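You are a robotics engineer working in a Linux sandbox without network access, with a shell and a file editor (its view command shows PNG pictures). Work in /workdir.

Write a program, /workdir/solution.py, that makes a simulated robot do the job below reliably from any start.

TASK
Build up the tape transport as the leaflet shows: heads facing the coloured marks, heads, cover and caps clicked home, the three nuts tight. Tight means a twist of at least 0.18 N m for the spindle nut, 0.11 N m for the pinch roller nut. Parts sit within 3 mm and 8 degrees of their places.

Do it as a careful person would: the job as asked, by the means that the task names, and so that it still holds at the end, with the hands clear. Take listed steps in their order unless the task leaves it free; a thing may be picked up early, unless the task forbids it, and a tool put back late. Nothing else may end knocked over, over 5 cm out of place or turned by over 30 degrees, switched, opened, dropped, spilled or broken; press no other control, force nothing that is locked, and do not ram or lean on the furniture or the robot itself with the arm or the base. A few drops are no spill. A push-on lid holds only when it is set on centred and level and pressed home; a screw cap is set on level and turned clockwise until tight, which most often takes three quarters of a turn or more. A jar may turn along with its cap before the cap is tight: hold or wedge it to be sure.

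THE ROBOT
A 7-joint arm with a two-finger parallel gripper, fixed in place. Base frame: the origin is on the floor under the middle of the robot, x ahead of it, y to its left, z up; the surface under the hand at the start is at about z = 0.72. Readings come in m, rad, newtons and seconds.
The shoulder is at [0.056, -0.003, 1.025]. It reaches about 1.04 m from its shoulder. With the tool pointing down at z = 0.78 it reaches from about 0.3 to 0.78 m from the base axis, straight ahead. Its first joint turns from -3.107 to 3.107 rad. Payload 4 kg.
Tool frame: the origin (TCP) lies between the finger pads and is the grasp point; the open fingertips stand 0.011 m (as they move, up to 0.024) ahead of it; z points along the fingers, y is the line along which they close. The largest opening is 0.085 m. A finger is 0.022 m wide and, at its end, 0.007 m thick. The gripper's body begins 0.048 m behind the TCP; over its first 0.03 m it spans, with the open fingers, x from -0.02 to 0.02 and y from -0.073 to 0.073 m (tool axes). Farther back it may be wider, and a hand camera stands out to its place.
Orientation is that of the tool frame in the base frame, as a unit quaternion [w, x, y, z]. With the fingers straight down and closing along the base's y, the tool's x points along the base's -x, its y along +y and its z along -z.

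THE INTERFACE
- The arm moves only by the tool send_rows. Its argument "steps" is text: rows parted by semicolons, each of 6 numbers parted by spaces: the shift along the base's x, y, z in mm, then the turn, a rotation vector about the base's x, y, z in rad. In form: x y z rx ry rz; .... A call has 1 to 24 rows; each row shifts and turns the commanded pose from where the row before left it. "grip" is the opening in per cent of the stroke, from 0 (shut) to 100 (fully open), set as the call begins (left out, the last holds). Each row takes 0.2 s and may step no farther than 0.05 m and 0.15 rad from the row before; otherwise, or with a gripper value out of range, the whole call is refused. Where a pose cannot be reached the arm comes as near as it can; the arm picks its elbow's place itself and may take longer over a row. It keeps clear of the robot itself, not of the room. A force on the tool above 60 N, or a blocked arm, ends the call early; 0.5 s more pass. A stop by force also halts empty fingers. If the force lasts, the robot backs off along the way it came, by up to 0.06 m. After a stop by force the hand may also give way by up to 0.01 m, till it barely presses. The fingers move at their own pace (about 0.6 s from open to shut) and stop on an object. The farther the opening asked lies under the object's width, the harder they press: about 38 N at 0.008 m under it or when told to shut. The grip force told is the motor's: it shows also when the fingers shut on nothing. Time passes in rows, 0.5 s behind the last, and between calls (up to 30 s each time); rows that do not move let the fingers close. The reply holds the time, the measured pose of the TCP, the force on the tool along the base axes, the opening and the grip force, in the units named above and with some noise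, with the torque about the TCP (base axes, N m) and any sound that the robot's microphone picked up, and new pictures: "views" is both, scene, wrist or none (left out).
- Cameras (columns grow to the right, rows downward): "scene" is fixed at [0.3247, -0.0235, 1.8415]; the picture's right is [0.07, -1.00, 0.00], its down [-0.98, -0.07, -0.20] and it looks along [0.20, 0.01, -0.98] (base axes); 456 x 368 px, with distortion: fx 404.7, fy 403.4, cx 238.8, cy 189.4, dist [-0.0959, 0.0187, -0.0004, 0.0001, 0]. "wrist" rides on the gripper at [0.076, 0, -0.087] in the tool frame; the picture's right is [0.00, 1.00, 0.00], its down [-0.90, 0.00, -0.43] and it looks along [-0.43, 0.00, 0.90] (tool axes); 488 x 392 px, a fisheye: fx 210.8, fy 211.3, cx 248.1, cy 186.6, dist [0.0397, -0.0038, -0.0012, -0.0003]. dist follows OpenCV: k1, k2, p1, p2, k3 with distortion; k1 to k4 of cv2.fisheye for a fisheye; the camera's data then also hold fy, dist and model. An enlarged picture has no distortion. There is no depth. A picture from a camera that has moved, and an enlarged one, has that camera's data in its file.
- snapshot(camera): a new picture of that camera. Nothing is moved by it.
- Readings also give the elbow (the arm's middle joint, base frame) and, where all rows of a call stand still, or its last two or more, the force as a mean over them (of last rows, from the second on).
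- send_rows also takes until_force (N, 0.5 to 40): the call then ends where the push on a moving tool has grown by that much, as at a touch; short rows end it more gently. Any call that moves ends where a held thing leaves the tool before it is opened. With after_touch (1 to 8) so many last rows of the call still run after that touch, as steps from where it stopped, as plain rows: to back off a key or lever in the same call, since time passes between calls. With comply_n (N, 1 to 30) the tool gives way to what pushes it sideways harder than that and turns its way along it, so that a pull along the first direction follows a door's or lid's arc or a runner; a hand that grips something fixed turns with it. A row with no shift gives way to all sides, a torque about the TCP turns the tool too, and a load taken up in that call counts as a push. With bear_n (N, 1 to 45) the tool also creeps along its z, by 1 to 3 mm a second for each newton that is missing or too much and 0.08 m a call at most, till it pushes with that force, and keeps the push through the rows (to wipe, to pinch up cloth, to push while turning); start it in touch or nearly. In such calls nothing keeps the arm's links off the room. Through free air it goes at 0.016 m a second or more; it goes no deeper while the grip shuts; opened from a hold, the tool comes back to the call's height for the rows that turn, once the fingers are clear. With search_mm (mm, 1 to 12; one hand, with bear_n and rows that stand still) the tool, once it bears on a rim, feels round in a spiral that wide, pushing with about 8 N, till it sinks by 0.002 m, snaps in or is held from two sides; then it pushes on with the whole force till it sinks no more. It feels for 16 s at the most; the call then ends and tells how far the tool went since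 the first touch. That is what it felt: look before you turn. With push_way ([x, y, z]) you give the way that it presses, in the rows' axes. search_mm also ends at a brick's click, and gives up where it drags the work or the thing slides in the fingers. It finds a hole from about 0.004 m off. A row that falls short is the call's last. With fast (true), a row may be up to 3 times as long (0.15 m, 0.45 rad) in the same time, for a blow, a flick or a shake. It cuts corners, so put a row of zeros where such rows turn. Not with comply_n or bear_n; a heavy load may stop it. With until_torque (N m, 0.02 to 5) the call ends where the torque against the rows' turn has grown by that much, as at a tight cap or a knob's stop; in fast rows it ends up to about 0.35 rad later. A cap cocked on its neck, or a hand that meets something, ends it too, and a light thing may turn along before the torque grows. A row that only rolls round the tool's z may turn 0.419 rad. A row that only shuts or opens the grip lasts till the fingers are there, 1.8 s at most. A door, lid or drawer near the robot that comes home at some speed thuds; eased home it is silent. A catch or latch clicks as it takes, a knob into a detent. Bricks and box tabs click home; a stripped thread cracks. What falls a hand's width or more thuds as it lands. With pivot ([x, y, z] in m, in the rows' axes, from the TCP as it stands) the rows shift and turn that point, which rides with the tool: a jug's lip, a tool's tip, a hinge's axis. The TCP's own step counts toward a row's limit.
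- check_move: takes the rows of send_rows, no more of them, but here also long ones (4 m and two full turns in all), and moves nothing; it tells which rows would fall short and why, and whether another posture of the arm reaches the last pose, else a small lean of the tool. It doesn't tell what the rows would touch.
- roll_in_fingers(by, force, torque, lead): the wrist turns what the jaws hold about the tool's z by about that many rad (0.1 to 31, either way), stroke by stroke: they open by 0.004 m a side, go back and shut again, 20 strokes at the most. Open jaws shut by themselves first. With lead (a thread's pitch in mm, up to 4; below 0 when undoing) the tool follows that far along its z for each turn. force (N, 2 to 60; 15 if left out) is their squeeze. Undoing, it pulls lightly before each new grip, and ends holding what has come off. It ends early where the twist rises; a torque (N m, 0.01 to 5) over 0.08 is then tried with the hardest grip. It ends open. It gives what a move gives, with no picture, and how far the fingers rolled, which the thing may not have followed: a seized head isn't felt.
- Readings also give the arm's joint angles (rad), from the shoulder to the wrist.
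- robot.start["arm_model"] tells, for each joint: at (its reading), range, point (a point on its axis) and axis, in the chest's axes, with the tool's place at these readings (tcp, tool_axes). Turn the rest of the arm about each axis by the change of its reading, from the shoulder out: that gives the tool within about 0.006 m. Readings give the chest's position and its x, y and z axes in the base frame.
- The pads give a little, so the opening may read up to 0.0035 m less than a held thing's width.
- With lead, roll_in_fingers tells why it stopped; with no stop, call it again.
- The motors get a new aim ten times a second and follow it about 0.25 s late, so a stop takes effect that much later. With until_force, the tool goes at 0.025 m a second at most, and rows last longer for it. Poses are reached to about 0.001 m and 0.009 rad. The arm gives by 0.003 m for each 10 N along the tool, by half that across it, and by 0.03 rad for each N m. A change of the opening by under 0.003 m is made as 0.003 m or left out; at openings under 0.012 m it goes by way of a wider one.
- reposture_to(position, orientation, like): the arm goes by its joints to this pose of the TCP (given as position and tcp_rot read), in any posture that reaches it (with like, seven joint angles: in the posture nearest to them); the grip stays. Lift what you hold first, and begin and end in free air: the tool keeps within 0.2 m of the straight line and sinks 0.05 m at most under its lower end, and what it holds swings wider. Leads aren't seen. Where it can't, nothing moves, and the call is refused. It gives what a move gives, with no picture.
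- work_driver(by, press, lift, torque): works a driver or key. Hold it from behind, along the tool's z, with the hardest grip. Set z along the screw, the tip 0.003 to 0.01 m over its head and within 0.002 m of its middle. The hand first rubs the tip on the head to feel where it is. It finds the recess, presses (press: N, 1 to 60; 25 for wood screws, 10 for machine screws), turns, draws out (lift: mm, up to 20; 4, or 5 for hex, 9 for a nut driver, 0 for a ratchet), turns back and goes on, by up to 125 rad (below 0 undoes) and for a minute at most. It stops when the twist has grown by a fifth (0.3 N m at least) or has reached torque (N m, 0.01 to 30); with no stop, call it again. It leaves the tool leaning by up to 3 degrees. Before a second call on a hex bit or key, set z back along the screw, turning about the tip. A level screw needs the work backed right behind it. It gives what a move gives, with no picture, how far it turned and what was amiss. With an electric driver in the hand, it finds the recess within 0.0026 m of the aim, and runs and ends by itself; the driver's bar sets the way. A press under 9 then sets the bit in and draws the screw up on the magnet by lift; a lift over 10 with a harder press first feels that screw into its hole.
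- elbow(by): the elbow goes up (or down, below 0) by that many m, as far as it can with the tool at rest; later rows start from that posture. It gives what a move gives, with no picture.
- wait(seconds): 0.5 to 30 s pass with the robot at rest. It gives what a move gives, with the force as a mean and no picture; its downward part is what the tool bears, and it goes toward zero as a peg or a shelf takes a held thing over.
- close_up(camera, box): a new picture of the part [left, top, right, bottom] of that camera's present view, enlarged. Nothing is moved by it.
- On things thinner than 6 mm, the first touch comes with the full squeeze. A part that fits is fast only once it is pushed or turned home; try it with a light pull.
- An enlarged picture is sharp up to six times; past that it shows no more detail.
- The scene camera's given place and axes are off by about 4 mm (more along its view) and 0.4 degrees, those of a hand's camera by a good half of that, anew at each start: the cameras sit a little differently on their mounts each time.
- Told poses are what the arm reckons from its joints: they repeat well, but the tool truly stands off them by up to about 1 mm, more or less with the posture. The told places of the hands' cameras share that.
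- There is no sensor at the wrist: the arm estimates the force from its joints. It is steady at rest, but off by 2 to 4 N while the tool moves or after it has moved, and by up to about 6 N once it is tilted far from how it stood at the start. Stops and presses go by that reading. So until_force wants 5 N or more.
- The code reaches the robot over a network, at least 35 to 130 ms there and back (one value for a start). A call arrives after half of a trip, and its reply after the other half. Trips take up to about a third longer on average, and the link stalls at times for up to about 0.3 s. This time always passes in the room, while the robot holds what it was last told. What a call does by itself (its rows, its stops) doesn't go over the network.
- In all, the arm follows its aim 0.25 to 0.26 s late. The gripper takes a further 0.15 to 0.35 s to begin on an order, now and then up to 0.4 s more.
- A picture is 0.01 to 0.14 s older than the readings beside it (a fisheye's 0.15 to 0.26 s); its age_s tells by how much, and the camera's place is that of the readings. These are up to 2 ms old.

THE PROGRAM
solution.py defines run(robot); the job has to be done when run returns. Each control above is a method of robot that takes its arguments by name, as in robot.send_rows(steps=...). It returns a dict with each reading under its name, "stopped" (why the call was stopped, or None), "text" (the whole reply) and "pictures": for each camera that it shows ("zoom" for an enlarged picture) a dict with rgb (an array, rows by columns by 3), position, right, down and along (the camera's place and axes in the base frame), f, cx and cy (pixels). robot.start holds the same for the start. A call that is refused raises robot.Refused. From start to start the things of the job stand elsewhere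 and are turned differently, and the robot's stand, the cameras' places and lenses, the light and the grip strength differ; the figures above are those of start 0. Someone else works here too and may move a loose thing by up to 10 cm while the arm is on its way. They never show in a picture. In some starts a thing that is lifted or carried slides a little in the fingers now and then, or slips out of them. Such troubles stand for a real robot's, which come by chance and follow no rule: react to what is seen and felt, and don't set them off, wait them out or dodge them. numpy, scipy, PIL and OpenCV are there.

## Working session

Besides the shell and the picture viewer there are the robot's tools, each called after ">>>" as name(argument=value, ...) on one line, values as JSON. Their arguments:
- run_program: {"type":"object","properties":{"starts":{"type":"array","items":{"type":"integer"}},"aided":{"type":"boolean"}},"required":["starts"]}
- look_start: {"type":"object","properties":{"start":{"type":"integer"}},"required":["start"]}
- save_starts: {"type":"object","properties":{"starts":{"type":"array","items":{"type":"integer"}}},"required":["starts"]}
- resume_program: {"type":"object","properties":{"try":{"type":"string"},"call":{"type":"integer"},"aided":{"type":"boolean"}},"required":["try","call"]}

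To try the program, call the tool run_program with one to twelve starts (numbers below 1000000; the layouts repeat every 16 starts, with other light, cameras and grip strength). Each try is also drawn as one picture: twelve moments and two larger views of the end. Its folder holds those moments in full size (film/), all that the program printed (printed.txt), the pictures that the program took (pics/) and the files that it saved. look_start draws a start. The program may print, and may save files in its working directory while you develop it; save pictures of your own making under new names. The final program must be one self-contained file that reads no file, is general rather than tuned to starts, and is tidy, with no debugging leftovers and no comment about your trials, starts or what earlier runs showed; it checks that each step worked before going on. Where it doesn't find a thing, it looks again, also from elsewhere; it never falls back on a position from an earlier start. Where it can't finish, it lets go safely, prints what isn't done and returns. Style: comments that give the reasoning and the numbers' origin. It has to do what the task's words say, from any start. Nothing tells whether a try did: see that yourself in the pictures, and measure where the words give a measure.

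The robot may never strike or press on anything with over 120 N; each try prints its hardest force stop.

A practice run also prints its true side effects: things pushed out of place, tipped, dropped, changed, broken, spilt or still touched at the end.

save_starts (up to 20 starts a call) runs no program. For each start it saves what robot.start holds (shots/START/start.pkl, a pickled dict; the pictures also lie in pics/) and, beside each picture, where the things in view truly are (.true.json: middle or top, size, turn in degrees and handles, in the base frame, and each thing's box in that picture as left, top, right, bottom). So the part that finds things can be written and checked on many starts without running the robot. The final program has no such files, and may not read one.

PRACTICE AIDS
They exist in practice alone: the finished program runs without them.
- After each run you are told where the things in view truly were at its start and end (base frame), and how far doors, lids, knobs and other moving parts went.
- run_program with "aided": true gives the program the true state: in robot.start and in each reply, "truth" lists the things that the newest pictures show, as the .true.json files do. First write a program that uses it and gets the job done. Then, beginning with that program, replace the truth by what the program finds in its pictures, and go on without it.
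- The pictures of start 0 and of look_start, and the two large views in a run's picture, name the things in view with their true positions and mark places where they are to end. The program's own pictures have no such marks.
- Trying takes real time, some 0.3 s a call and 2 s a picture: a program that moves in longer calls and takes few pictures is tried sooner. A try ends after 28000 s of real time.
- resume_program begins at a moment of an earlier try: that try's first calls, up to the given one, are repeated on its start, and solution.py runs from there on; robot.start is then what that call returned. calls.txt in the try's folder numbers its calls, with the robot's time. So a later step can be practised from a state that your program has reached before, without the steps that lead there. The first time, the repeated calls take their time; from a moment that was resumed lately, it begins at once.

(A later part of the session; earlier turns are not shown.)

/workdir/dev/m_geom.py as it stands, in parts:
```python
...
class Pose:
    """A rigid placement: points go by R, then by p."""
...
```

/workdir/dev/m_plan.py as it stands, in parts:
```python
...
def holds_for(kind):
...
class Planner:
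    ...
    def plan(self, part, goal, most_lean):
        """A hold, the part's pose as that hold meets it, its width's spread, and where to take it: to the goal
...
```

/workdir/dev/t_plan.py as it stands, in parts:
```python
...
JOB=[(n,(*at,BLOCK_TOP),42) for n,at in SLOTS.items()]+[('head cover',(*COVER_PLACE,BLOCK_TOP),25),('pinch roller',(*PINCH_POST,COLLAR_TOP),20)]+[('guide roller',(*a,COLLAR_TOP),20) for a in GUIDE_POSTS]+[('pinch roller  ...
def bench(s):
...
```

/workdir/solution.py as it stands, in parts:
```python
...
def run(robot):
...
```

```bash
cd /workdir/dev; cat m_kinds.py m_plan.py t_plan.py
```

```text
from m_bench import *
from scipy import sparse


# ---------------------------------------------------------------- the loose parts
# Each part's frame is that of its fitted state: z up, origin in the middle of its underside, front towards -x.

def directions(count):
    """Directions spread evenly over the sphere."""
    z = 1 - (2 * np.arange(count) + 1) / count
    a = np.arange(count) * np.pi * (3 - 5 ** 0.5)
    return np.c_[np.sqrt(1 - z * z) * np.cos(a), np.sqrt(1 - z * z) * np.sin(a), z]


SIGHTS = directions(400)
X, Y = np.eye(3)[:2]


def circle(r, z, n=10):
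    a = np.linspace(0, 2 * np.pi, n, endpoint=False)
    return np.c_[r * np.cos(a), r * np.sin(a), z + 0 * a]


def lattice(xs, ys, zs):
    return np.stack(np.meshgrid(xs, ys, zs, indexing="ij"), -1).reshape(-1, 3)


def spun(ups, count):
    """Orientations that have one of these part directions upward, each in so many turns about the vertical."""
    return np.array([turn(UP * yaw) @ swing(up, UP) for up in ups for yaw in np.arange(count) * 2 * np.pi / count])


class Kind:
    """A kind of part: its shape, points on its painted faces, the directions that can point up when it lies flat,
    and the orientations to try for it in a picture."""

    def __init__(self, shape, paint, rests, resting, askew, symmetric=False):
        self.shape, self.paint, self.rests = shape, np.vstack(paint) * MM, rests
        self.resting, self.askew, self.symmetric = resting, askew, symmetric
        self.middle = (shape.points.min(0) + shape.points.max(0)) / 2
        self.radius = np.linalg.norm(shape.points - self.middle, axis=1).max()
        self.sketches = None

    def sketch(self, sights):
        """For each direction to an eye (part's frame), 72 of the edge points that show, from the middle, and their tangents."""
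        if self.sketches is None:
            self.sketches = []
            for sight in SIGHTS:
                eye = self.middle + 0.25 * sight
                points, tangents = self.shape.edges(eye)
                seen = np.flatnonzero(~self.shape.hides(points, eye) & (np.abs(tangents @ sight) < 0.95))
                seen = seen[np.linspace(0, len(seen) - 1, 72).astype(int)]
                self.sketches.append((points[seen] - self.middle, tangents[seen]))
            self.sketches = np.array(self.sketches, np.float32)
        return self.sketches[np.argmax(sights @ SIGHTS.T, 1)].transpose(1, 0, 2, 3)


def round_kind(shape, paint, symmetric):
    ups = directions(330)
    return Kind(shape, paint, [UP, -UP], spun([UP], 1), np.array([swing(UP, up) for up in ups if up[2] > -0.05 or not symmetric]), symmetric)


def head_kind():
    s = Shape(1.5)
    s.box(-8, 11, -8.8, 8.8, 0, 22)
    s.box(-2.93, 2.93, -5.62, 5.62, -6.9, 0)
    arc = [(-8.6 - 3.4 * np.cos(a), -8.6 * np.sin(a)) for a in np.radians(np.linspace(-90, 90, 9))]
    s.prism([(-8, 8.6), *arc, (-8, -8.6)], 0.5, 21.5)
    for z in (0.5, 21.5):
        for a, b in zip(arc[:-1], arc[1:]):
            s.line((*a, z), (*b, z))
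    paint = [lattice((-5, 1.5, 8), (-9, 9), (4, 11, 18)), lattice((11.2,), (-5, 0, 5), (4, 11, 18)),
             lattice((-5, 1.5, 8), (-5, 0, 5), (22.2,)), lattice((-5.5, 7), (-5, 0, 5), (-0.2,))]
    return Kind(s, paint, [Y, -Y, -X, -UP], spun([Y, -Y], 36), np.vstack([spun([UP, -UP, X, -X], 36), spun(directions(150), 22)]))


def cover_kind():
    s = Shape(3)
    s.block(-19, 19, -58, 58, 18, 29)
    s.block(8, 19, -58, 58, 0, 18)
    s.rect(-19, 19, -58, 58, 28.6)
    s.rect(-13.9, -8.8, -50, 50, 29)
    s.line((-19, -44, 18), (-19, 44, 18))
    s.line((19, -58, 0), (19, 58, 0))
    for side in (-1, 1):
        s.box(-19, -8, *sorted((side * 44, side * 58)), 0, 26)
        s.barrel(6, 0, 18, 0, side * 50.5, rings=(0,))
        s.line((19, side * 58, 0), (19, side * 58, 26))
    paint = [lattice((-3, 6, 14), np.linspace(-50, 50, 5), (29.2,)), lattice((-19.2, 19.2), np.linspace(-50, 50, 5), (23,))]
    tilted = [unit(UP + a * X + b * Y) for a in (-0.25, 0, 0.25) for b in (-0.13, 0, 0.13)]
    return Kind(s, paint, [UP, -UP, X, -X], spun([UP], 72), spun(tilted + [-UP, X, -X], 72))


def guide_roller_kind():
    s = Shape(1.5)
    s.barrel(12.5, 0, 3)
    s.barrel(11, 3, 13, rings=())
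    s.barrel(12.5, 13, 16)
    for z in (0, 16):
        s.ring(4.0, z)
    return round_kind(s, [circle(8.5, -0.2), circle(8.5, 16.2), circle(11.2, 8)], True)


def pinch_roller_kind():
    s = Shape(1.5)
    s.barrel(17, 0.7, 14.8)
    for z in (0, 15.7):
        s.ring(8, z)
        s.ring(4.35, z)
    return round_kind(s, [circle(12.5, 0.5), circle(12.5, 15), circle(17.2, 8)], True)


def nut_kind(radius, bore):
    s = Shape(1.5)
    s.barrel(radius, 0, 13, rings=())
    for z in (0, 13):
        s.ring(radius - 0.4, z)
        s.ring(bore, z)
    return round_kind(s, [circle(0.65 * radius, -0.2), circle(0.65 * radius, 13.2), circle(radius + 0.2, 6.5, 20)], True)


def cap_kind():
    s = Shape(1.5)
    s.barrel(9, 0, 10.3)
    s.barrel(7.5, 10.3, 12, rings=(1,))
    s.ring(3.3, 0)
    return round_kind(s, [circle(6.5, -0.2), circle(4, 12.2), circle(9.2, 5)], False)


def reel_table_kind():
    s = Shape(2)
    s.barrel(27, 0, 10)
    s.ring(26.25, 10.6)
    s.ring(14.75, 10.6)
    s.barrel(13, 10, 16, rings=(1,))
    for z in (0, 16):
        s.ring(4.3, z)
    return round_kind(s, [circle(20.5, 10.7, 16)], False)


HEAD, COVER, GUIDE_ROLLER, PINCH_ROLLER = head_kind(), cover_kind(), guide_roller_kind(), pinch_roller_kind()
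PINCH_NUT, SPINDLE_NUT, CAP, REEL_TABLE = nut_kind(11.5, 3.5), nut_kind(14, 4.35), cap_kind(), reel_table_kind()

# Each part's kind and tone against the deck's plate, as logs: red over green, yellow over blue, brightness.
LOOKS = {"erase head": (HEAD, (0.85, 0.65, -0.1)), "record head": (HEAD, (0.28, 1.3, 0.0)),
         "play head": (HEAD, (-0.36, 0.38, -0.15)), "head cover": (COVER, (0.15, 0.22, -0.55)),
         "pinch roller": (PINCH_ROLLER, (0.2, 0.25, -0.9)), "guide roller": (GUIDE_ROLLER, (0.09, 0.18, 0.4)),
         "pinch roller nut": (PINCH_NUT, (0.32, 1.05, -0.1)), "roller cap": (CAP, (-0.3, -0.65, -0.05)),
         "reel table": (REEL_TABLE, (0.1, 0.17, -0.9)), "spindle nut": (SPINDLE_NUT, (0.24, 0.34, -0.75))}


class Part:
    def __init__(self, name, pose, score=0.0):
        self.name, self.kind, self.pose, self.score = name, LOOKS[name][0], pose, score
        self.inspected = self.fitted = False

    @property
    def middle(self):
        return self.pose(self.kind.middle)
from m_find import *
from scipy.spatial import cKDTree


# ---------------------------------------------------------------- choosing how to hold a part

class Holds:
    """All ways to hold a kind of part: tool poses in the part's frame, each with its width and a cost.

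    A grip is a closing axis, the width along it, and the line or patch (mm) that the pads can bear on.
    """

    def __init__(self, grips, wanted, shifts, flips=(1, -1)):
        found = []
        for closing, width, contact, extra in grips:
            closing, middle = np.array(closing, float), contact.mean(0)
            first = -UP if closing[2] == 0 else X
            for lean, flip in itertools.product(np.radians(np.arange(-180, 180, 5)), flips):
                z, y = turn(closing * lean) @ first, closing * flip
                R = np.c_[np.cross(y, z), y, z]
                for depth, shift in itertools.product(np.arange(-1, 13, 1.0), shifts):
                    tip = middle + R @ [shift, 0, depth]
                    local = (contact - tip) @ R
                    share = np.mean((np.abs(local[:, 0]) < 10.5) & (local[:, 2] < -0.3) & (local[:, 2] > -30))
                    if share >= wanted:
                        found.append((R, tip * MM - z * tip_ahead(width * MM), width * MM,
                                      extra + 3 * (1 - share) ** 2 + abs(shift) / max(40, 3 * max(shifts)) + 0.02 * depth))
        self.R, self.p, self.width, self.cost = map(np.array, zip(*found))

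    def pose(self, i):
        return Pose(self.R[i], self.p[i])


@functools.cache
def holds_for(kind):
    if kind is HEAD:
        along = np.arange(1.5, 21)
        return Holds([(X, 23, lattice(-0.5, 0, along), 0), (Y, 18, lattice((-3, 1.5, 6), 0, along), 0.5),
                      (UP, 29, lattice(0, np.arange(-5, 5.1), 7.55), 1.5)], 0.55, (-6, -3, 0, 3, 6))
    if kind is COVER:
        return Holds([(X, 38, lattice(0, (-6, 0, 6), np.arange(19, 29)), 0)], 0.6, (0,))
    _, _, radius, _, height = max(kind.shape.barrels, key=lambda barrel: (barrel[2], barrel[4])) / MM
    return Holds([(Y, 2 * radius, lattice(0, 0, np.arange(0.5, height, 0.5)), 0)], 0.5, (-4, 0, 4), (1,))


def alike(kind, pose, symmetric):
    """The poses that can't be told from this one: a round part's turns about its axis, with its y level to begin with."""
    if kind in (HEAD, COVER):
        return [pose]
    middle, z = pose(kind.middle), pose.z * (-1 if symmetric and pose.z[2] < 0 else 1)
    y = unit(np.cross(z, UP if abs(z[2]) < 0.999 else middle))
    turns = [np.c_[np.cross(y, z), y, z] @ turn(UP * spin) for spin in np.radians(np.arange(0, 360, 10))]
    return [Pose(R, middle - R @ kind.middle) for R in turns]


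# Free places on the deck's plate, between the head block and the reels, to put a part down for a better grip.
PARKING = [(4, 0), (0, 40), (0, -40), (-8, 110), (0, -100), (78, 0)]
SPREAD = 0.012      # how much wider than a part the fingers come down round it
LET_GO = 0.007      # and how much they open to leave it


class Planner:
    def __init__(self, bench):
        self.bench = bench

    def costs(self, part, holds, chosen, poses, spread):
        """The cost of each chosen hold (rows) with the part at each pose (columns); infinite where the hand can't be."""
        bench = self.bench
        R = np.array([pose.R for pose in poses])[None] @ holds.R[chosen, None]
        p = np.stack([pose(holds.p[chosen]) for pose in poses], 1)
        costs = np.full(p.shape[:2], np.inf)
        fine = (R[..., 2, 2] < -0.45) & bench.arm.reaches(R, p) & bench.arm.reaches(R, p - 0.03 * R[..., 2])
        fine &= bench.arm.reaches(R, p + 0.03 * UP, -0.006)
        for width in np.unique(holds.width[chosen]):
            where = np.nonzero(fine & (holds.width[chosen] == width)[:, None])
            # The open hand, and the fingertips once more where they end up and on their way in.
            tips = hand_balls(width + spread)[:42]
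            balls = np.vstack([hand_balls(width + spread), hand_balls(width)[:42], tips - [0, 0, 0.012, 0]])
            for block in np.array_split(np.array(where), len(where[0]) // 1500 + 1, 1):
                block = tuple(block)
                gaps = self.gaps(balls[:, :3] @ R[block].transpose(0, 2, 1) + p[block][:, None], balls[:, 3], part)
                cost = 1.5 * np.exp(-gaps / 0.002).sum(0) + 3 * (1 + R[block][:, 2, 2]) + 0.1 * bench.arm.roll(R[block], p[block]) ** 2
                costs[block] = np.where(gaps.min(0) > 1.2 * MM, cost, np.inf)
        return costs

    def gaps(self, centres, radii, but):
        """Gaps from sets of balls to every solid and to the cords. Loose parts are less surely placed, so get 2 mm more."""
        bench = self.bench
        things = [(shape, pose, 0) for shape, pose in bench.fixtures()]
        things += [(part.kind.shape, part.pose, 0 if part.fitted else 2 * MM) for part in bench.parts if part is not but]
        gaps = [shape.gaps((centres - pose.p) @ pose.R, radii + margin, 0.014) for shape, pose, margin in things]
        if len(bench.cords):
            distance = cKDTree(bench.cords).query(centres, distance_upper_bound=0.02)[0]
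            gaps.append(np.minimum((distance - radii).min(1), 0.014)[None])
        return np.vstack(gaps)

    def parking(self, part, up):
        """Free poses on the plate with this direction of the part upward."""
        kind, poses = part.kind, []
        for (x, y), R in itertools.product(PARKING, spun([up], 24)):
            points = (kind.shape.points - kind.middle) @ R.T
            pose = self.bench.deck * Pose(R, np.array([x * MM, y * MM, -points[:, 2].min()]) - R @ kind.middle)
            poses.append(pose)
        centres = np.array([pose(kind.shape.points[::3]) for pose in poses])
        centres[..., 2] = np.maximum(centres[..., 2], self.bench.deck.p[2] + 6.5 * MM)
        free = self.gaps(centres, np.full(centres.shape[1], 6 * MM), part).min(0) > 0
        return [pose for pose, ok in zip(poses, free) if ok]

    def plan(self, part, goal, most_lean):
        """A hold, the part's pose as that hold meets it, its width's spread, and where to take it: to the goal
        (then None) if one hold does for both, else to a parking pose from which it gets on best."""
        kind, holds = part.kind, holds_for(part.kind)
        every = np.arange(len(holds.cost))
        poses, spread = alike(kind, part.pose, kind.symmetric), SPREAD
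        now = self.costs(part, holds, every, poses, spread)
        if not np.isfinite(now).any():
            # Out of easy reach: the fingers come askew and turn the part square as they close.
            turns = [turn(UP * yaw) @ turn(np.cross(UP, unit(part.middle)) * lean) for yaw in (-0.4, -0.2, 0, 0.2, 0.4) for lean in (0, -0.17)]
            poses = [Pose(T @ pose.R, part.middle - T @ pose.R @ kind.middle) for T in turns for pose in poses[::3]]
            spread = 2 * SPREAD
            now = self.costs(part, holds, every, poses, spread)
            now += [2 * np.linalg.norm(turn_vector(T)) ** 2 * 5 for T in turns for _ in range(len(poses) // len(turns))]
        taking = now.min(1) + holds.cost
        square = np.flatnonzero(-holds.R[:, 2, 2] > np.cos(most_lean + 0.01))
        fitting = np.full(len(every), np.inf)
        fitting[square] = self.costs(part, holds, square, alike(kind, goal, False), LET_GO).min(1)
        fitting += 6 * (1 + holds.R[:, 2, 2])
        best = np.argmin(taking + fitting)
        options = [(taking[best] + fitting[best], best, None)]
        first, second = self.varied(holds, taking), self.varied(holds, fitting + holds.cost)
        if options[0][0] > 6 and len(first):
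            for up in kind.rests + ([X] if kind not in (HEAD, COVER) else []):
                if places := self.parking(part, up):
                    there = self.costs(part, holds, first, places, LET_GO) + taking[first, None]
                    onward = (self.costs(part, holds, second, places, SPREAD) + (fitting + holds.cost)[second, None]).min(0, initial=np.inf)
                    # A part that needs turning over gets there by steps, each with its top a quarter turn nearer to up.
                    total = there + 2 + np.minimum(onward, 30 + 10 * angle(up, UP) + 20 * (up @ part.pose.R[2] > 0.9))
                    i, j = np.unravel_index(np.argmin(total), total.shape)
                    options.append((total[i, j], first[i], places[j]))
        cost, best, place = min(options, key=lambda option: option[0])
        if not np.isfinite(cost):
            raise Setback(f"no way to get hold of the {part.name}")
        self.cost = cost
        return holds.pose(best), holds.width[best], poses[np.argmin(now[best])], spread, place

    @staticmethod
    def varied(holds, costs):
        """The feasible holds, thinned to the three cheapest of each orientation."""
        kept, counts = [], collections.Counter()
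        for i in np.argsort(costs)[:np.isfinite(costs).sum()]:
            counts[key := holds.R[i].tobytes()] += 1
            if counts[key] <= 3:
                kept.append(i)
        return np.array(kept, int)
from t_find import *
from m_plan import *
import pickle,os
st=pickle.load(open('/workdir/shots/0/start.pkl','rb'))
class R: start=st
REEL_TOP=COLLAR_TOP+16
JOB=[(n,(*at,BLOCK_TOP),42) for n,at in SLOTS.items()]+[('head cover',(*COVER_PLACE,BLOCK_TOP),25),('pinch roller',(*PINCH_POST,COLLAR_TOP),20)]+[('guide roller',(*a,COLLAR_TOP),20) for a in GUIDE_POSTS]+[('pinch roller nut',(*PINCH_POST,REEL_TOP),0)]+[('roller cap',(*a,REEL_TOP),10) for a in GUIDE_POSTS]+[('reel table',(*a,COLLAR_TOP),20) for a in SPINDLES]+[('spindle nut',(*a,REEL_TOP),0) for a in SPINDLES]
def bench(s):
    d=load(s); b=Bench(R); m=mk(d); b.deck,b.white=m.deck,m.white; fn=f'/tmp/parts{s}.pkl'
    if not os.path.exists(fn):
        f=Finder(b); L=[]
        for tr,cv in d['close']:
            b.parts=[]; b.close_views=lambda p,r:cv; p=f.inspect(np.array(tr['centre']),tr['name'])
            if p: L.append((p.name,p.pose,b.cords))
        pickle.dump(L,open(fn,'wb'))
    b.parts=[]
    for n,pose,c in pickle.load(open(fn,'rb')): p=Part(n,pose); p.cords=c; b.parts.append(p)
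    return b
if __name__=='__main__':
  for s in (list(FILES)[int(sys.argv[1])::2] if len(sys.argv)<3 else map(int,sys.argv[1:])):
    b=bench(s); P=Planner(b); out=[]; t0=time.time()
    for n,at,lean in JOB:
        ps=[p for p in b.parts if p.name==n and not p.fitted]
        if not ps: continue
        p=ps[0]; b.cords=p.cords; goal=b.deck*Pose(p=np.array(at)*MM); o=''.join(w[0] for w in n.split())+':'
        for k in range(4):
            try: hold,w,pose,spread,place=P.plan(p,goal,np.radians(lean))
            except Setback: o+='FAIL'; break
            o+=f"{P.cost:.0f}({np.degrees(angle((pose*hold).z,-UP)):.0f}{'*' if spread>SPREAD else ''}"+(f'w{w*1000:.0f}' if p.kind is HEAD else '')+(f',{np.degrees(angle(hold.z,-UP)):.0f})' if place is None else ')')
            if place is None: break
            p.pose=place
        p.pose,p.fitted=goal,True; out.append(o)
    print(s,f'{time.time()-t0:.0f}s',' '.join(out))
```

```bash
cd /workdir/dev; cat m_find.py tap.py data.py t_find.py t_rob.py collect.py
```

```text
from m_kinds import *


# ---------------------------------------------------------------- finding parts in pictures

def enclosure(view, frame, spots):
    """How fully (0 to 1) each spot (in the frame) is ringed by edges 5 to 20 mm away, as a small part's middle is."""
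    eye, level = frame.inverse()(view.camera.p), spots[..., 2].mean()
    xs, ys = (eye[k] + np.arange(-300, 301) * MM for k in (0, 1))
    rgb = sample(view.rgb, view.project(frame(np.stack(np.broadcast_arrays(xs[:, None], ys[None, :], level), -1))))
    field = cv2.resize(edge_field(rgb, 1.0, 1.2), (301, 301), interpolation=cv2.INTER_AREA)
    around = []
    for a in np.arange(12) * np.pi / 6:
        spoke = np.zeros((21, 21), np.uint8)
        ends = [tuple(np.round(10 + r * np.array([np.cos(a), np.sin(a)])).astype(int).tolist()) for r in (2.5, 10)]
        around.append(cv2.dilate(field @ np.float32([np.cos(2 * a), np.sin(2 * a)]), cv2.line(spoke, *ends, 1),
                                 borderType=cv2.BORDER_REPLICATE))
    weakest = np.sort(around, 0)[1:7].mean(0)
    on_level = (spots - eye)[..., 1::-1] * (eye[2] - level) / (eye[2] - spots[..., 2:])
    return sample(np.pad(weakest, 1), on_level / (2 * MM) + 151)


def search(kind, turns, point, reach, floor, views, count=2):
    """The likeliest poses of a part whose middle is within reach of the point and whose lowest point is in the floor's range.

    Every orientation's outline is slid over every view at once, as a sparse matrix times the view's shifted edge fields.
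    """
    cell = max(1.3 * MM, kind.radius / 14)
    steps = np.arange(-np.ceil(reach / cell), np.ceil(reach / cell) + 1) * cell
    under = -((kind.shape.points[::3] - kind.middle) @ turns[:, 2].T).min(0)
    heights = np.arange(floor[0] + under.min(), floor[1] + under.max() + cell, 1.5 * cell)
    point = np.r_[point[:2], heights.mean()]
    shifts = lattice(steps, steps, heights - point[2])
    half, fine = int(1.15 * kind.radius / cell) + 1, max(2, round(cell / (0.9 * MM)))
    total = 0
    for view in views:
        distance, sight = np.linalg.norm(view.camera.p - point), unit(view.camera.p - point)
        right = unit(np.cross(view.camera.R[:, 1], -sight))
        axes = np.c_[right, np.cross(right, sight), sight]

        def flatten(points):
            local = points @ axes
            return local[..., :2] / (1 - local[..., 2:] / distance) / cell

        slides = np.round(flatten(shifts)).astype(int)
        slide = np.abs(slides).max()
        ticks = np.arange(-(half + slide) * fine, (half + slide) * fine + 1) * cell / fine
        rgb = sample(view.rgb, view.project(point + ticks[None, :, None] * axes[:, 0] + ticks[:, None, None] * axes[:, 1]))
        field = edge_field(rgb, 0.9, 0.55 * fine)[::fine, ::fine]
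        shifted = np.lib.stride_tricks.sliding_window_view(field, (2 * slide + 1,) * 2, (0, 1)).reshape(-1, (2 * slide + 1) ** 2)
        points, tangents = kind.sketch(sight @ turns) @ turns.transpose(0, 2, 1)
        column, row = np.clip(np.round(flatten(points)).astype(int) + half, 0, 2 * half).transpose(2, 0, 1)
        u, v = unit(tangents @ axes[:, :2]).transpose(2, 0, 1)
        index = 2 * (row * (2 * half + 1) + column)
        outlines = sparse.csr_matrix((np.stack([v * v - u * u, -2 * u * v], 2).astype(np.float32).ravel(),
                                      np.stack([index, index + 1], 2).ravel(), np.arange(len(turns) + 1) * 2 * u.shape[1]),
                                     (len(turns), len(shifted)))
        total = total + (outlines @ shifted)[:, (slides[:, 1] + slide) * (2 * slide + 1) + slides[:, 0] + slide] / u.shape[1]
    lowest = heights[None, :] - under[:, None]
    total = total.reshape(len(turns), -1, len(heights)) - 9 * ((lowest < floor[0] - cell) | (lowest > floor[1] + cell))[:, None]
    total = total.reshape(len(turns), -1)
    best, found = total.max(1) / len(views), []
    for _ in range(min(count, len(turns))):
        i = np.argmax(best)
        found.append((best[i], Pose(turns[i], point + shifts[np.argmax(total[i])] - turns[i] @ kind.middle)))
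        best[np.einsum("nij,ij->n", turns, turns[i]) > 1 + 2 * np.cos(0.5)] = -9
    return found


def tones(rgb, white):
    c = np.log(rgb / white + 0.05)
    return np.stack([c[..., 0] - c[..., 1], (c[..., 0] + c[..., 1]) / 2 - c[..., 2], c.mean(-1)], -1)


def likeness(name, pose, views, white):
    """How well (0 to 1) the painted faces have this part's colour. Glare pales level faces, so the richest samples count."""
    kind, tone = LOOKS[name]
    samples = []
    for view in views:
        points = pose(kind.paint[~kind.shape.hides(kind.paint, pose.inverse()(view.camera.p))])
        points = points[view.shows(points)]
        if len(points):
            samples.append(tones(sample(view.rgb, view.project(points)), white))
    if not samples:
        return 0.0
    samples = np.vstack(samples)
    rich = np.linalg.norm(samples[:, :2], axis=1)
    seen = np.r_[np.median(samples[rich >= np.percentile(rich, 65), :2], 0), np.percentile(samples[:, 2], 75)]
    return 1 / (1 + np.sum(((seen - tone) / [0.35, 0.65, 1.0]) ** 2) ** 2)


def evidence(kind, pose, views):
    """The length of outline (mm a view) that the pictures bear out beyond chance, and the share of it."""
    found = np.concatenate([support(kind.shape, pose, view) for view in views])
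    return np.sum(found - 0.25) * kind.shape.step / len(views), found.sum() / max(len(found), 20)


def jiggled(kind, pose, views):
    """Bevels show as double edges that a fit can stick on, so it is restarted from all round while that helps."""
    size = max(1.5 * MM, kind.radius / 9)
    best = evidence(kind, pose, views)[0]
    for _ in range(3):
        before = best
        for step in np.vstack([np.eye(6), -np.eye(6)]) * np.repeat([size, 0.09], 3):
            R = pose.R @ turn(step[3:])
            trial = refine(kind.shape, Pose(R, pose(kind.middle + step[:3]) - R @ kind.middle), views,
                           np.geomspace(0.8 * size, 0.7 * MM, 6), (0.004, 0.15))
            if (length := evidence(kind, trial, views)[0]) > best:
                best, pose = length, trial
        if best < 1.03 * before:
            break
    return pose


SMALL = [name for name in LOOKS if name != "head cover"]


class Finder:
    """Keeps the bench's list of loose parts true to what the hand's camera sees."""

    def __init__(self, bench):
        self.bench = bench
        self.doubtful = []
        self.last_seen = None

    def floor(self, point, radius):
        """The lowest and highest level that a part lying about here can rest on; a cord adds some millimetres."""
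        deck = self.bench.deck
        around = deck.inverse()(point) + np.vstack([circle(radius, 0), circle(radius / 2, 0)])
        levels = ground(around[:, 0], around[:, 1]) + deck.p[2]
        return levels.min() - MM, levels.max() + 4 * MM

    def identify(self, point, views, names, reach=0.009):
        """The best of the named parts about this point, scored by its edges and its colour, or None."""
        best = None
        for kind in dict.fromkeys(LOOKS[name][0] for name in names):
            floor, fits = self.floor(point, kind.radius + reach), []
            reaches = np.geomspace(max(2.5 * MM, kind.radius / 8), 0.7 * MM, 10)
            for turns, favour in ((kind.resting, 1.1), (kind.askew, 1.0)):
                for _, pose in search(kind, turns, point, reach, floor, views, 6 if kind in (HEAD, COVER) else 2):
                    pose = refine(kind.shape, pose, views, reaches[::2], (0.004, 0.15))
                    fits.append((favour * evidence(kind, pose, views)[0], favour, pose))
            polished = []
            for _, favour, pose in sorted(fits, key=lambda fit: -fit[0])[:3 if kind in (HEAD, COVER) else 1]:
                pose = refine(kind.shape, pose, views, reaches[2:], (0.004, 0.15))
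                length, share = evidence(kind, pose, views)
                polished.append((favour * length, share, pose))
            length, share, pose = max(polished, key=lambda fit: fit[0])
            for name in (name for name in names if LOOKS[name][0] is kind):
                like = likeness(name, pose, views, self.bench.white)
                merit = max(length, 0) ** 0.5 * share ** 2 * like
                if share > 0.3 and like > 0.1 and (best is None or merit > best[0]):
                    best = merit, Part(name, pose, share * like ** 0.25)

    def showing(self, views, point, radius):
        """The nearest views that show most of what lies round a point."""
        ring = point + circle(radius, 0.004, 8)
        views = sorted(views, key=lambda view: np.linalg.norm(view.camera.p - point))
        return [view for view in views if view.shows(ring).sum() >= 6][:4]

    def suspects(self, views, least):
        """Places in these views where a small part seems to lie, the likeliest first."""
        deck = self.bench.deck
        x, y = np.meshgrid(np.arange(-370, 260, 2) * MM, np.arange(-540, 450, 2) * MM, indexing="ij")
        spots = np.dstack([x, y, ground(x, y) + 10 * MM])
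        coarse, total, weights = deck(spots[::3, ::3]), 0, 0.3
        for view in views:
            seen = view.shows(coarse.reshape(-1, 3) + UP * 0.006, 20).reshape(coarse.shape[:2])
            seen &= unit(view.camera.p - coarse)[..., 2] > 0.7
            weight = cv2.resize(cv2.erode(seen.astype(np.float32), np.ones((3, 3))), x.shape[::-1])
            total, weights = total + weight * enclosure(view, deck, spots), weights + weight
        ringed = cv2.GaussianBlur(total / weights, (0, 0), 1.5)
        peaks = (ringed == cv2.dilate(ringed, np.ones((15, 15)))) & (ringed > least)
        return deck(spots[peaks][np.argsort(-ringed[peaks])])

    def cover_suspects(self, views, turns):
        """The cover is too long to be ringed by edges, so its outline is slid over everything, tile by tile."""
        found = []
        for x, y, _ in lattice(np.arange(-300, 201, 100), np.arange(-400, 401, 100), 0) * MM:
            point = self.bench.deck(np.array([x, y, ground(x, y) + 0.015]))
            near = self.showing(views, point, 0.05)
            for match, pose in search(COVER, turns, point, 0.052, self.floor(point, 0.07), near) if near else []:
                if match > 0.2 and (seeing := self.showing(views, pose.p, 0.05)):
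                    pose = refine(COVER.shape, pose, seeing, np.geomspace(8, 1.5, 6) * MM, (0.006, 0.15))
                    merit = evidence(COVER, pose, seeing)[0] * likeness("head cover", pose, seeing, self.bench.white)
                    found.append((merit * len(seeing) / (len(seeing) + 1), pose(COVER.middle)))
        return [point for _, point in sorted(found, key=lambda fit: -fit[0])[:4]]

    def part_at(self, point):
        for part in self.bench.parts:
            if part.kind.shape.gap(part.pose.inverse()(point[None]), np.zeros(1)) < 3 * MM:
                return part
        return None

    def sweep(self, views, points, names):
        """For each of the points that no known part explains: the best of the named parts there, or None."""
        found = []
        for point in points:
            near = self.showing(views, point, 0.02)
            if near and self.part_at(point) is None:
                found.append((point, self.identify(point, near, names, 0.014 if "head cover" in names else 0.009)))
        return found

    def survey(self, views):
        """Lists the parts on the board and the desk. Their names are first guesses, to be confirmed from close by."""
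        deck, parts = self.bench.deck, self.bench.parts
        covers = [part for _, part in self.sweep(views, self.cover_suspects(views, COVER.resting), ["head cover"]) if part]
        parts += sorted(covers, key=lambda part: -part.score)[:1]
        points = [point for point in self.suspects(views, 0.3) if ground(*deck.inverse()(point)[:2]) < 0]
        for point, part in self.sweep(views, points[:15], SMALL):
            if part and part.score > 0.4:
                parts.append(part)
            else:
                self.doubtful.append(point)

    def laid_flat(self, part, views):
        """A part that lies nearly flat on one level lies quite flat, which settles what the pictures show least well."""
        kind, pose, deck = part.kind, part.pose, self.bench.deck
        up = max(kind.rests, key=lambda up: up @ pose.R[2])
        points = deck.inverse()(pose(kind.shape.points))
        levels = ground(points[:, 0], points[:, 1])
        if angle(up, pose.R[2]) > 0.12 or np.ptp(levels) > 0 or abs(points[:, 2].min() - levels[0]) > 2 * MM:
            return pose
        R = swing(pose.R @ up, UP) @ pose.R
        flat = refine(kind.shape, Pose(R, part.middle - R @ kind.middle), views, np.array([1.2, 1, 0.7]) * MM,
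                      (0.003, 0.003, 0.003, 1e-4, 1e-4, 0.1))
        return flat if evidence(kind, flat, views)[1] > 0.93 * evidence(kind, pose, views)[1] else pose

    def cords_round(self, part, views):
        """Points of the coloured leads and plugs near a part: those that look vivid in every view that shows them."""
        deck, span = self.bench.deck, np.arange(-1, 1.01, 0.04) * (part.kind.radius + 0.03)
        points = deck(lattice(span, span, np.arange(2, 15, 2) * MM) + np.r_[deck.inverse()(part.middle)[:2], DESK_LEVEL * MM])
        points = points[ground(*deck.inverse()(points).T[:2]) < (DESK_LEVEL + 1) * MM]
        votes, back = np.zeros(len(points)), part.pose.inverse()
        for view in views if len(points) else []:
            seen = view.shows(points) & ~part.kind.shape.hides(back(points), back(view.camera.p), 2 * MM)
            red, yellow, _ = tones(sample(view.rgb, view.project(points)), self.bench.white).T
            # The desk is grey and the board brown, (0.35, 0.5) on these scales.
            votes += seen * np.where(np.hypot(red - 0.2, 0.7 * (yellow - 0.3)) > 0.6, 1, -len(views))
        return points[votes >= 2]

    def inspect(self, point, name):
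        """Looks closely at a place where the named part is expected, and lists whatever part really lies there."""
        bench, known = self.bench, self.part_at(point)
        views = bench.close_views(point, LOOKS[name][0].radius)
        if known and not known.fitted:
            bench.parts.remove(known)
        part = self.identify(point, views, [name], 0.014)
        if name in SMALL and (part is None or part.score < 0.55):
            part = self.identify(point, views, SMALL, 0.014)
        if part is None or self.part_at(part.middle):
            return None
        part.pose = jiggled(part.kind, part.pose, views)
        part.score = evidence(part.kind, part.pose, views)[1] * likeness(part.name, part.pose, views, bench.white) ** 0.25
        if part.score < 0.43:
            return None
        part.pose, part.inspected = self.laid_flat(part, views), True
        bench.parts.append(part)
        bench.cords = self.cords_round(part, views)
        return part

    def leads(self, name):
        """Places worth a close look for the named part. Each list is drawn up only when the ones before have failed."""
        def loose():
            return [part for part in self.bench.parts if not part.fitted and (part.name in SMALL) == (name in SMALL)]

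        def unexplained(stations):
            views = self.bench.overview(stations)
            if name in SMALL:
                points = self.suspects(views, 0.2)[:32]
            else:
                points = self.cover_suspects(views, np.vstack([COVER.resting, spun(COVER.rests[1:], 48)]))
            found = self.sweep(views, points, [name])
            return [point for point, part in sorted(found, key=lambda f: -f[1].score if f[1] else 0)[:6]]

        for part in sorted(loose(), key=lambda part: (not part.inspected, -part.score)):
            if part.name == name:
                self.last_seen = part.middle
                yield part.middle
            # Moved or dropped, a part is most likely still within a hand's width or two of where it was.
            if self.last_seen is not None:
                x, y, _ = self.bench.deck.inverse()(self.last_seen) / MM
                self.last_seen = None
                yield from unexplained([(x - 70, y - 70), (x + 50, y), (x - 70, y + 70)])
        while self.doubtful and name in SMALL:
            yield self.doubtful.pop(0)
        yield from [part.middle for part in sorted(loose(), key=lambda part: part.score) if not part.inspected]
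        yield from unexplained(STATIONS)
        yield from unexplained([(x - 60, y + 90) for x, y in STATIONS])

    def locate(self, name):
        for point in self.leads(name):
            part = self.inspect(point, name)
            if part and part.name == name:
                return part
        raise Setback(f"the {name} is nowhere in sight")
"""dev wrapper around the robot: logs calls to log.txt, keeps truth"""
import time,numpy as np
SKIP=('time','position','tcp_rot','contact_force','wrist_torque','gripper_width','grasp_force','joint angles','elbow','chest position','chest axes',"joints allow a turn about the tool's z of",'mean force','mean torque')
class Tap:
    def __init__(s,robot):
        s._r=robot; s.start=robot.start; s.Refused=robot.Refused; s.f=open('log.txt','w',buffering=1); s.n=0; s.t0=time.time(); s.truth=robot.start.get('truth'); s.last=time.time()
    def say(s,*a): print('#',*a,file=s.f)
    def __getattr__(s,name):
        def call(**k):
            t=time.time(); o=getattr(s._r,name)(**k); s.n+=1
            if o.get('truth'): s.truth=o['truth']
            kk={a:(round(b,2) if isinstance(b,float) else b) for a,b in k.items() if a!='steps'}
            if 'steps' in k:
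                R=np.array([[float(x) for x in r.split()] for r in k['steps'].split(';')]); kk['n']=len(R); kk['d']=R.sum(0).round(2).tolist()
            m=f"{s.n} [{t-s.t0:.0f}s cpu{t-s.last:.1f}] {name} {kk}"
            if 'position' in o: m+=f" -> {o['position']} F{o['contact_force']} w{o['gripper_width']} g{o['grasp_force']} j={np.round(o['joint angles'],1).tolist()} "+' | '.join(l for l in o['text'].split('\n') if l.split(':')[0] not in SKIP)
            print(m,file=s.f); s.last=time.time(); return o
        return call
import pickle,glob
from m_bench import *
FILES={int(f.split('start')[1].split('/')[0]):f for f in sorted(glob.glob('/workdir/runs/0*/data.pkl'))}
def load(s): return pickle.load(open(FILES[s],'rb'))
import sys,time
from data import *
from m_find import *
class B: pass
def mk(d):
    b=B(); b.deck=Pose(turn(UP*turn_vector(d['deck'].R)[2]),d['deck'].p); b.parts=[]
    pl=d['deck'](np.array([[x,y,1] for x in (-10,0,10,60,80) for y in (-20,0,20)])*MM)
    b.white=np.median(np.vstack([sample(v.rgb,v.project(pl))[v.shows(pl)] for v in d['ov'] if v.shows(pl).any()]),0); return b
if __name__=='__main__':
  for s in list(FILES)[int(sys.argv[1])::2]:
    d=load(s); t0=time.time(); b=mk(d); f=Finder(b)
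    doubt=[]; f.survey(d['ov']); msg=[]; used=set(); sc=[]
    for tr,_ in d['close']:
        e=[np.linalg.norm(p.middle-tr['centre']) for p in b.parts]; i=int(np.argmin(e))
        if e[i]>.025: msg.append(f"MISS {tr['name']} doubt#{[k for k,p in enumerate(doubt) if np.linalg.norm(p-tr['centre'])<.02]}"); continue
        used.add(i); sc.append(b.parts[i].score)
        if b.parts[i].name!=tr['name']: msg.append(f"{tr['name']}->{b.parts[i].name} {b.parts[i].score:.2f}")
        elif e[i]>.006: msg.append(f"{tr['name']} off {e[i]*1000:.0f}")
    for i,p in enumerate(b.parts):
        if i not in used: msg.append(f"FALSE {p.name} {p.score:.2f} {(b.deck.inverse()(p.middle)*1000).round()}")
    print(s,f'{time.time()-t0:.0f}s min {min(sc):.2f}',msg)
from t_find import *
import pickle
fits=pickle.load(open('/tmp/fits.pkl','rb')); np.random.seed(1); n=0; t0=time.time(); lo=[]
for s in list(FILES)[int(sys.argv[1])::2]:
    d=load(s); b=mk(d); f=Finder(b)
    for k,(tr,cv) in enumerate(d['close']):
        if 'head' not in tr['name'] or not fits[s,k]: continue
        K=LOOKS[tr['name']][0]; ref=jiggled(K,fits[s,k][0],cv); fits[s,k]=ref,1
        for rep in range(2):
            p=f.identify(np.array(tr['centre'])+np.random.randn(3)*.004,cv,[tr['name']],.014); n+=1
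            if p is None: print(s,tr['name'],'None'); continue
            p.pose=jiggled(K,p.pose,cv)
            a=np.degrees(np.linalg.norm(turn_vector(p.pose.R@ref.R.T))); e=np.linalg.norm(p.middle-ref(K.middle))*1000; lo.append((round(p.score,2),s,tr['name']))
            if a>2.5 or e>.8: print(s,tr['name'],f'a{a:.0f} e{e:.1f}',np.round(evidence(K,p.pose,cv),2),np.round(evidence(K,ref,cv),2))
print(n,time.time()-t0,sorted(lo)[:6:3])
import sys; sys.path.insert(0,'/workdir/dev')
from m_bench import *
from tap import Tap
import pickle
def run(robot):
    robot=Tap(robot); b=Bench(robot)
    T={}
    def keep():
        for t in robot.truth: T.setdefault((t['name'],tuple(np.round(t['centre'],2))),t)
    keep()
    b.find_deck()
    print(b.deck.p.round(4),turn_vector(b.deck.R).round(4),b.mount.p.round(4))
    ov=[]
    for st in STATIONS: ov+=b.overview([st]); keep()
    close=[]
    for t in sorted(T.values(),key=lambda t:t['centre'][1]):
        if not any(k in t['name'] for k in ('head','roller','nut','reel')): continue
        close.append((t,b.close_views(np.array(t['centre']),t['size'][0]*.55)))
    for v in ov+[v for t,vs in close for v in vs]: v.tensors={}
    pickle.dump(dict(deck=b.deck,mount=b.mount,ov=ov,close=close,truth=list(T.values())),open('data.pkl','wb'))
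```

```bash
cd /workdir/dev; export OMP_NUM_THREADS=1 OPENBLAS_NUM_THREADS=1; ls /tmp/parts*; cat > /tmp/prof.py <<'E'
import sys; sys.path.insert(0,'/workdir/dev')
from t_plan import *
for k in (HEAD,COVER,GUIDE_ROLLER,CAP,REEL_TABLE,PINCH_NUT):
    t=time.time(); h=holds_for(k); print(len(h.cost),time.time()-t,flush=True)
b=bench(0); P=Planner(b)
import cProfile,pstats
n,at,lean=JOB[0]
p=[p for p in b.parts if p.name==n][0]; b.cords=p.cords; goal=b.deck*Pose(p=np.array(at)*MM)
cProfile.run('r=P.plan(p,goal,np.radians(lean))','/tmp/pr'); pstats.Stats('/tmp/pr').sort_stats('cumtime').print_stats(10); print(P.cost,r)
E
timeout 400 python /tmp/prof.py
```

```text
/tmp/parts0.pkl
/tmp/parts1.pkl
/tmp/parts10.pkl
/tmp/parts11.pkl
/tmp/parts7.pkl
24258 0.41181492805480957
1648 0.03155946731567383
2592 0.043021202087402344
2592 0.041857242584228516
2592 0.04170083999633789
2592 0.04309415817260742Traceback (most recent call last):
  File "/tmp/prof.py", line 8, in <module>
    p=[p for p in b.parts if p.name==n][0]; b.cords=p.cords; goal=b.deck*Pose(p=np.array(at)*MM)
      ~~~~~~~~~~~~~~~~~~~~~~~~~~~~~~~~~^^^
IndexError: list index out of range
```

```bash
cd /workdir/dev; export OMP_NUM_THREADS=1 OPENBLAS_NUM_THREADS=1; sed -i 's/b=bench(0)/b=bench(1)/' /tmp/prof.py; python - <<'E'
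from t_plan import *
for s in (0,1,7,10,11): print(s,[p.name for p in bench(s).parts])
print(FILES)
E
timeout 400 python /tmp/prof.py
```

```text
0 ['record head', 'pinch roller nut', 'guide roller', 'pinch roller', 'guide roller', 'roller cap', 'roller cap', 'play head', 'spindle nut', 'reel table', 'spindle nut', 'head cover', 'reel table']
1 ['guide roller', 'pinch roller', 'record head', 'pinch roller nut', 'roller cap', 'guide roller', 'roller cap', 'play head', 'erase head', 'reel table', 'spindle nut', 'reel table', 'head cover', 'spindle nut']
7 ['guide roller', 'record head', 'pinch roller nut', 'roller cap', 'guide roller', 'roller cap', 'pinch roller', 'erase head', 'play head', 'spindle nut', 'reel table', 'head cover', 'reel table', 'spindle nut']
10 ['guide roller', 'pinch roller', 'guide roller', 'roller cap', 'record head', 'roller cap', 'pinch roller nut', 'play head', 'erase head', 'spindle nut', 'reel table', 'head cover', 'spindle nut', 'reel table']
11 ['guide roller', 'guide roller', 'record head', 'pinch roller', 'roller cap', 'erase head', 'pinch roller nut', 'roller cap', 'play head', 'reel table', 'spindle nut', 'head cover', 'spindle nut', 'reel table']
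{1: '/workdir/runs/008_start1/data.pkl', 0: '/workdir/runs/009_start0/data.pkl', 10: '/workdir/runs/009_start10/data.pkl', 11: '/workdir/runs/009_start11/data.pkl', 14: '/workdir/runs/009_start14/data.pkl', 7: '/workdir/runs/009_start7/data.pkl', 8: '/workdir/runs/009_start8/data.pkl', 18: '/workdir/runs/010_start18/data.pkl', 19: '/workdir/runs/010_start19/data.pkl', 20: '/workdir/runs/010_start20/data.pkl', 22: '/workdir/runs/010_start22/data.pkl', 25: '/workdir/runs/010_start25/data.pkl', 28: '/workdir/runs/010_start28/data.pkl', 29: '/workdir/runs/010_start29/data.pkl', 31: '/workdir/runs/010_start31/data.pkl'}
24258 0.41570162773132324
1648 0.03132915496826172
2592 0.04286623001098633
2592 0.043001651763916016
2592 0.044400691986083984
2592 0.04194140434265137
Sun Dec 27 01:24:16 2026    /tmp/pr

         199727 function calls (199695 primitive calls) in 27.027 seconds

   Ordered by: cumulative time
   List reduced from 171 to 10 due to restriction <10>

   ncalls  tottime  percall  cumtime  percall filename:lineno(function)
        1    0.000    0.000   27.027   27.027 {built-in method builtins.exec}
        1    0.000    0.000   27.027   27.027 <string>:1(<module>)
        1    0.002    0.002   27.027   27.027 /workdir/dev/m_plan.py:109(plan)
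       11    0.252    0.023   26.938    2.449 /workdir/dev/m_plan.py:66(costs)
       47    2.150    0.046   26.317    0.560 /workdir/dev/m_plan.py:86(gaps)
      799    7.161    0.009   24.162    0.030 /workdir/dev/m_geom.py:152(gaps)
    11559   16.244    0.001   16.244    0.001 {method 'reduce' of 'numpy.ufunc' objects}
     3243    0.005    0.000    7.759    0.002 {method 'max' of 'numpy.ndarray' objects}
     1428    0.003    0.000    6.734    0.005 {method 'min' of 'numpy.ndarray' objects}


69.45341796224832 (<m_geom.Pose object at 0x7f55f65c2030>, np.float64(0.023), <m_geom.Pose object at 0x7f55f657ccb0>, 0.024, <m_geom.Pose object at 0x7f55f5e0a090>)
```

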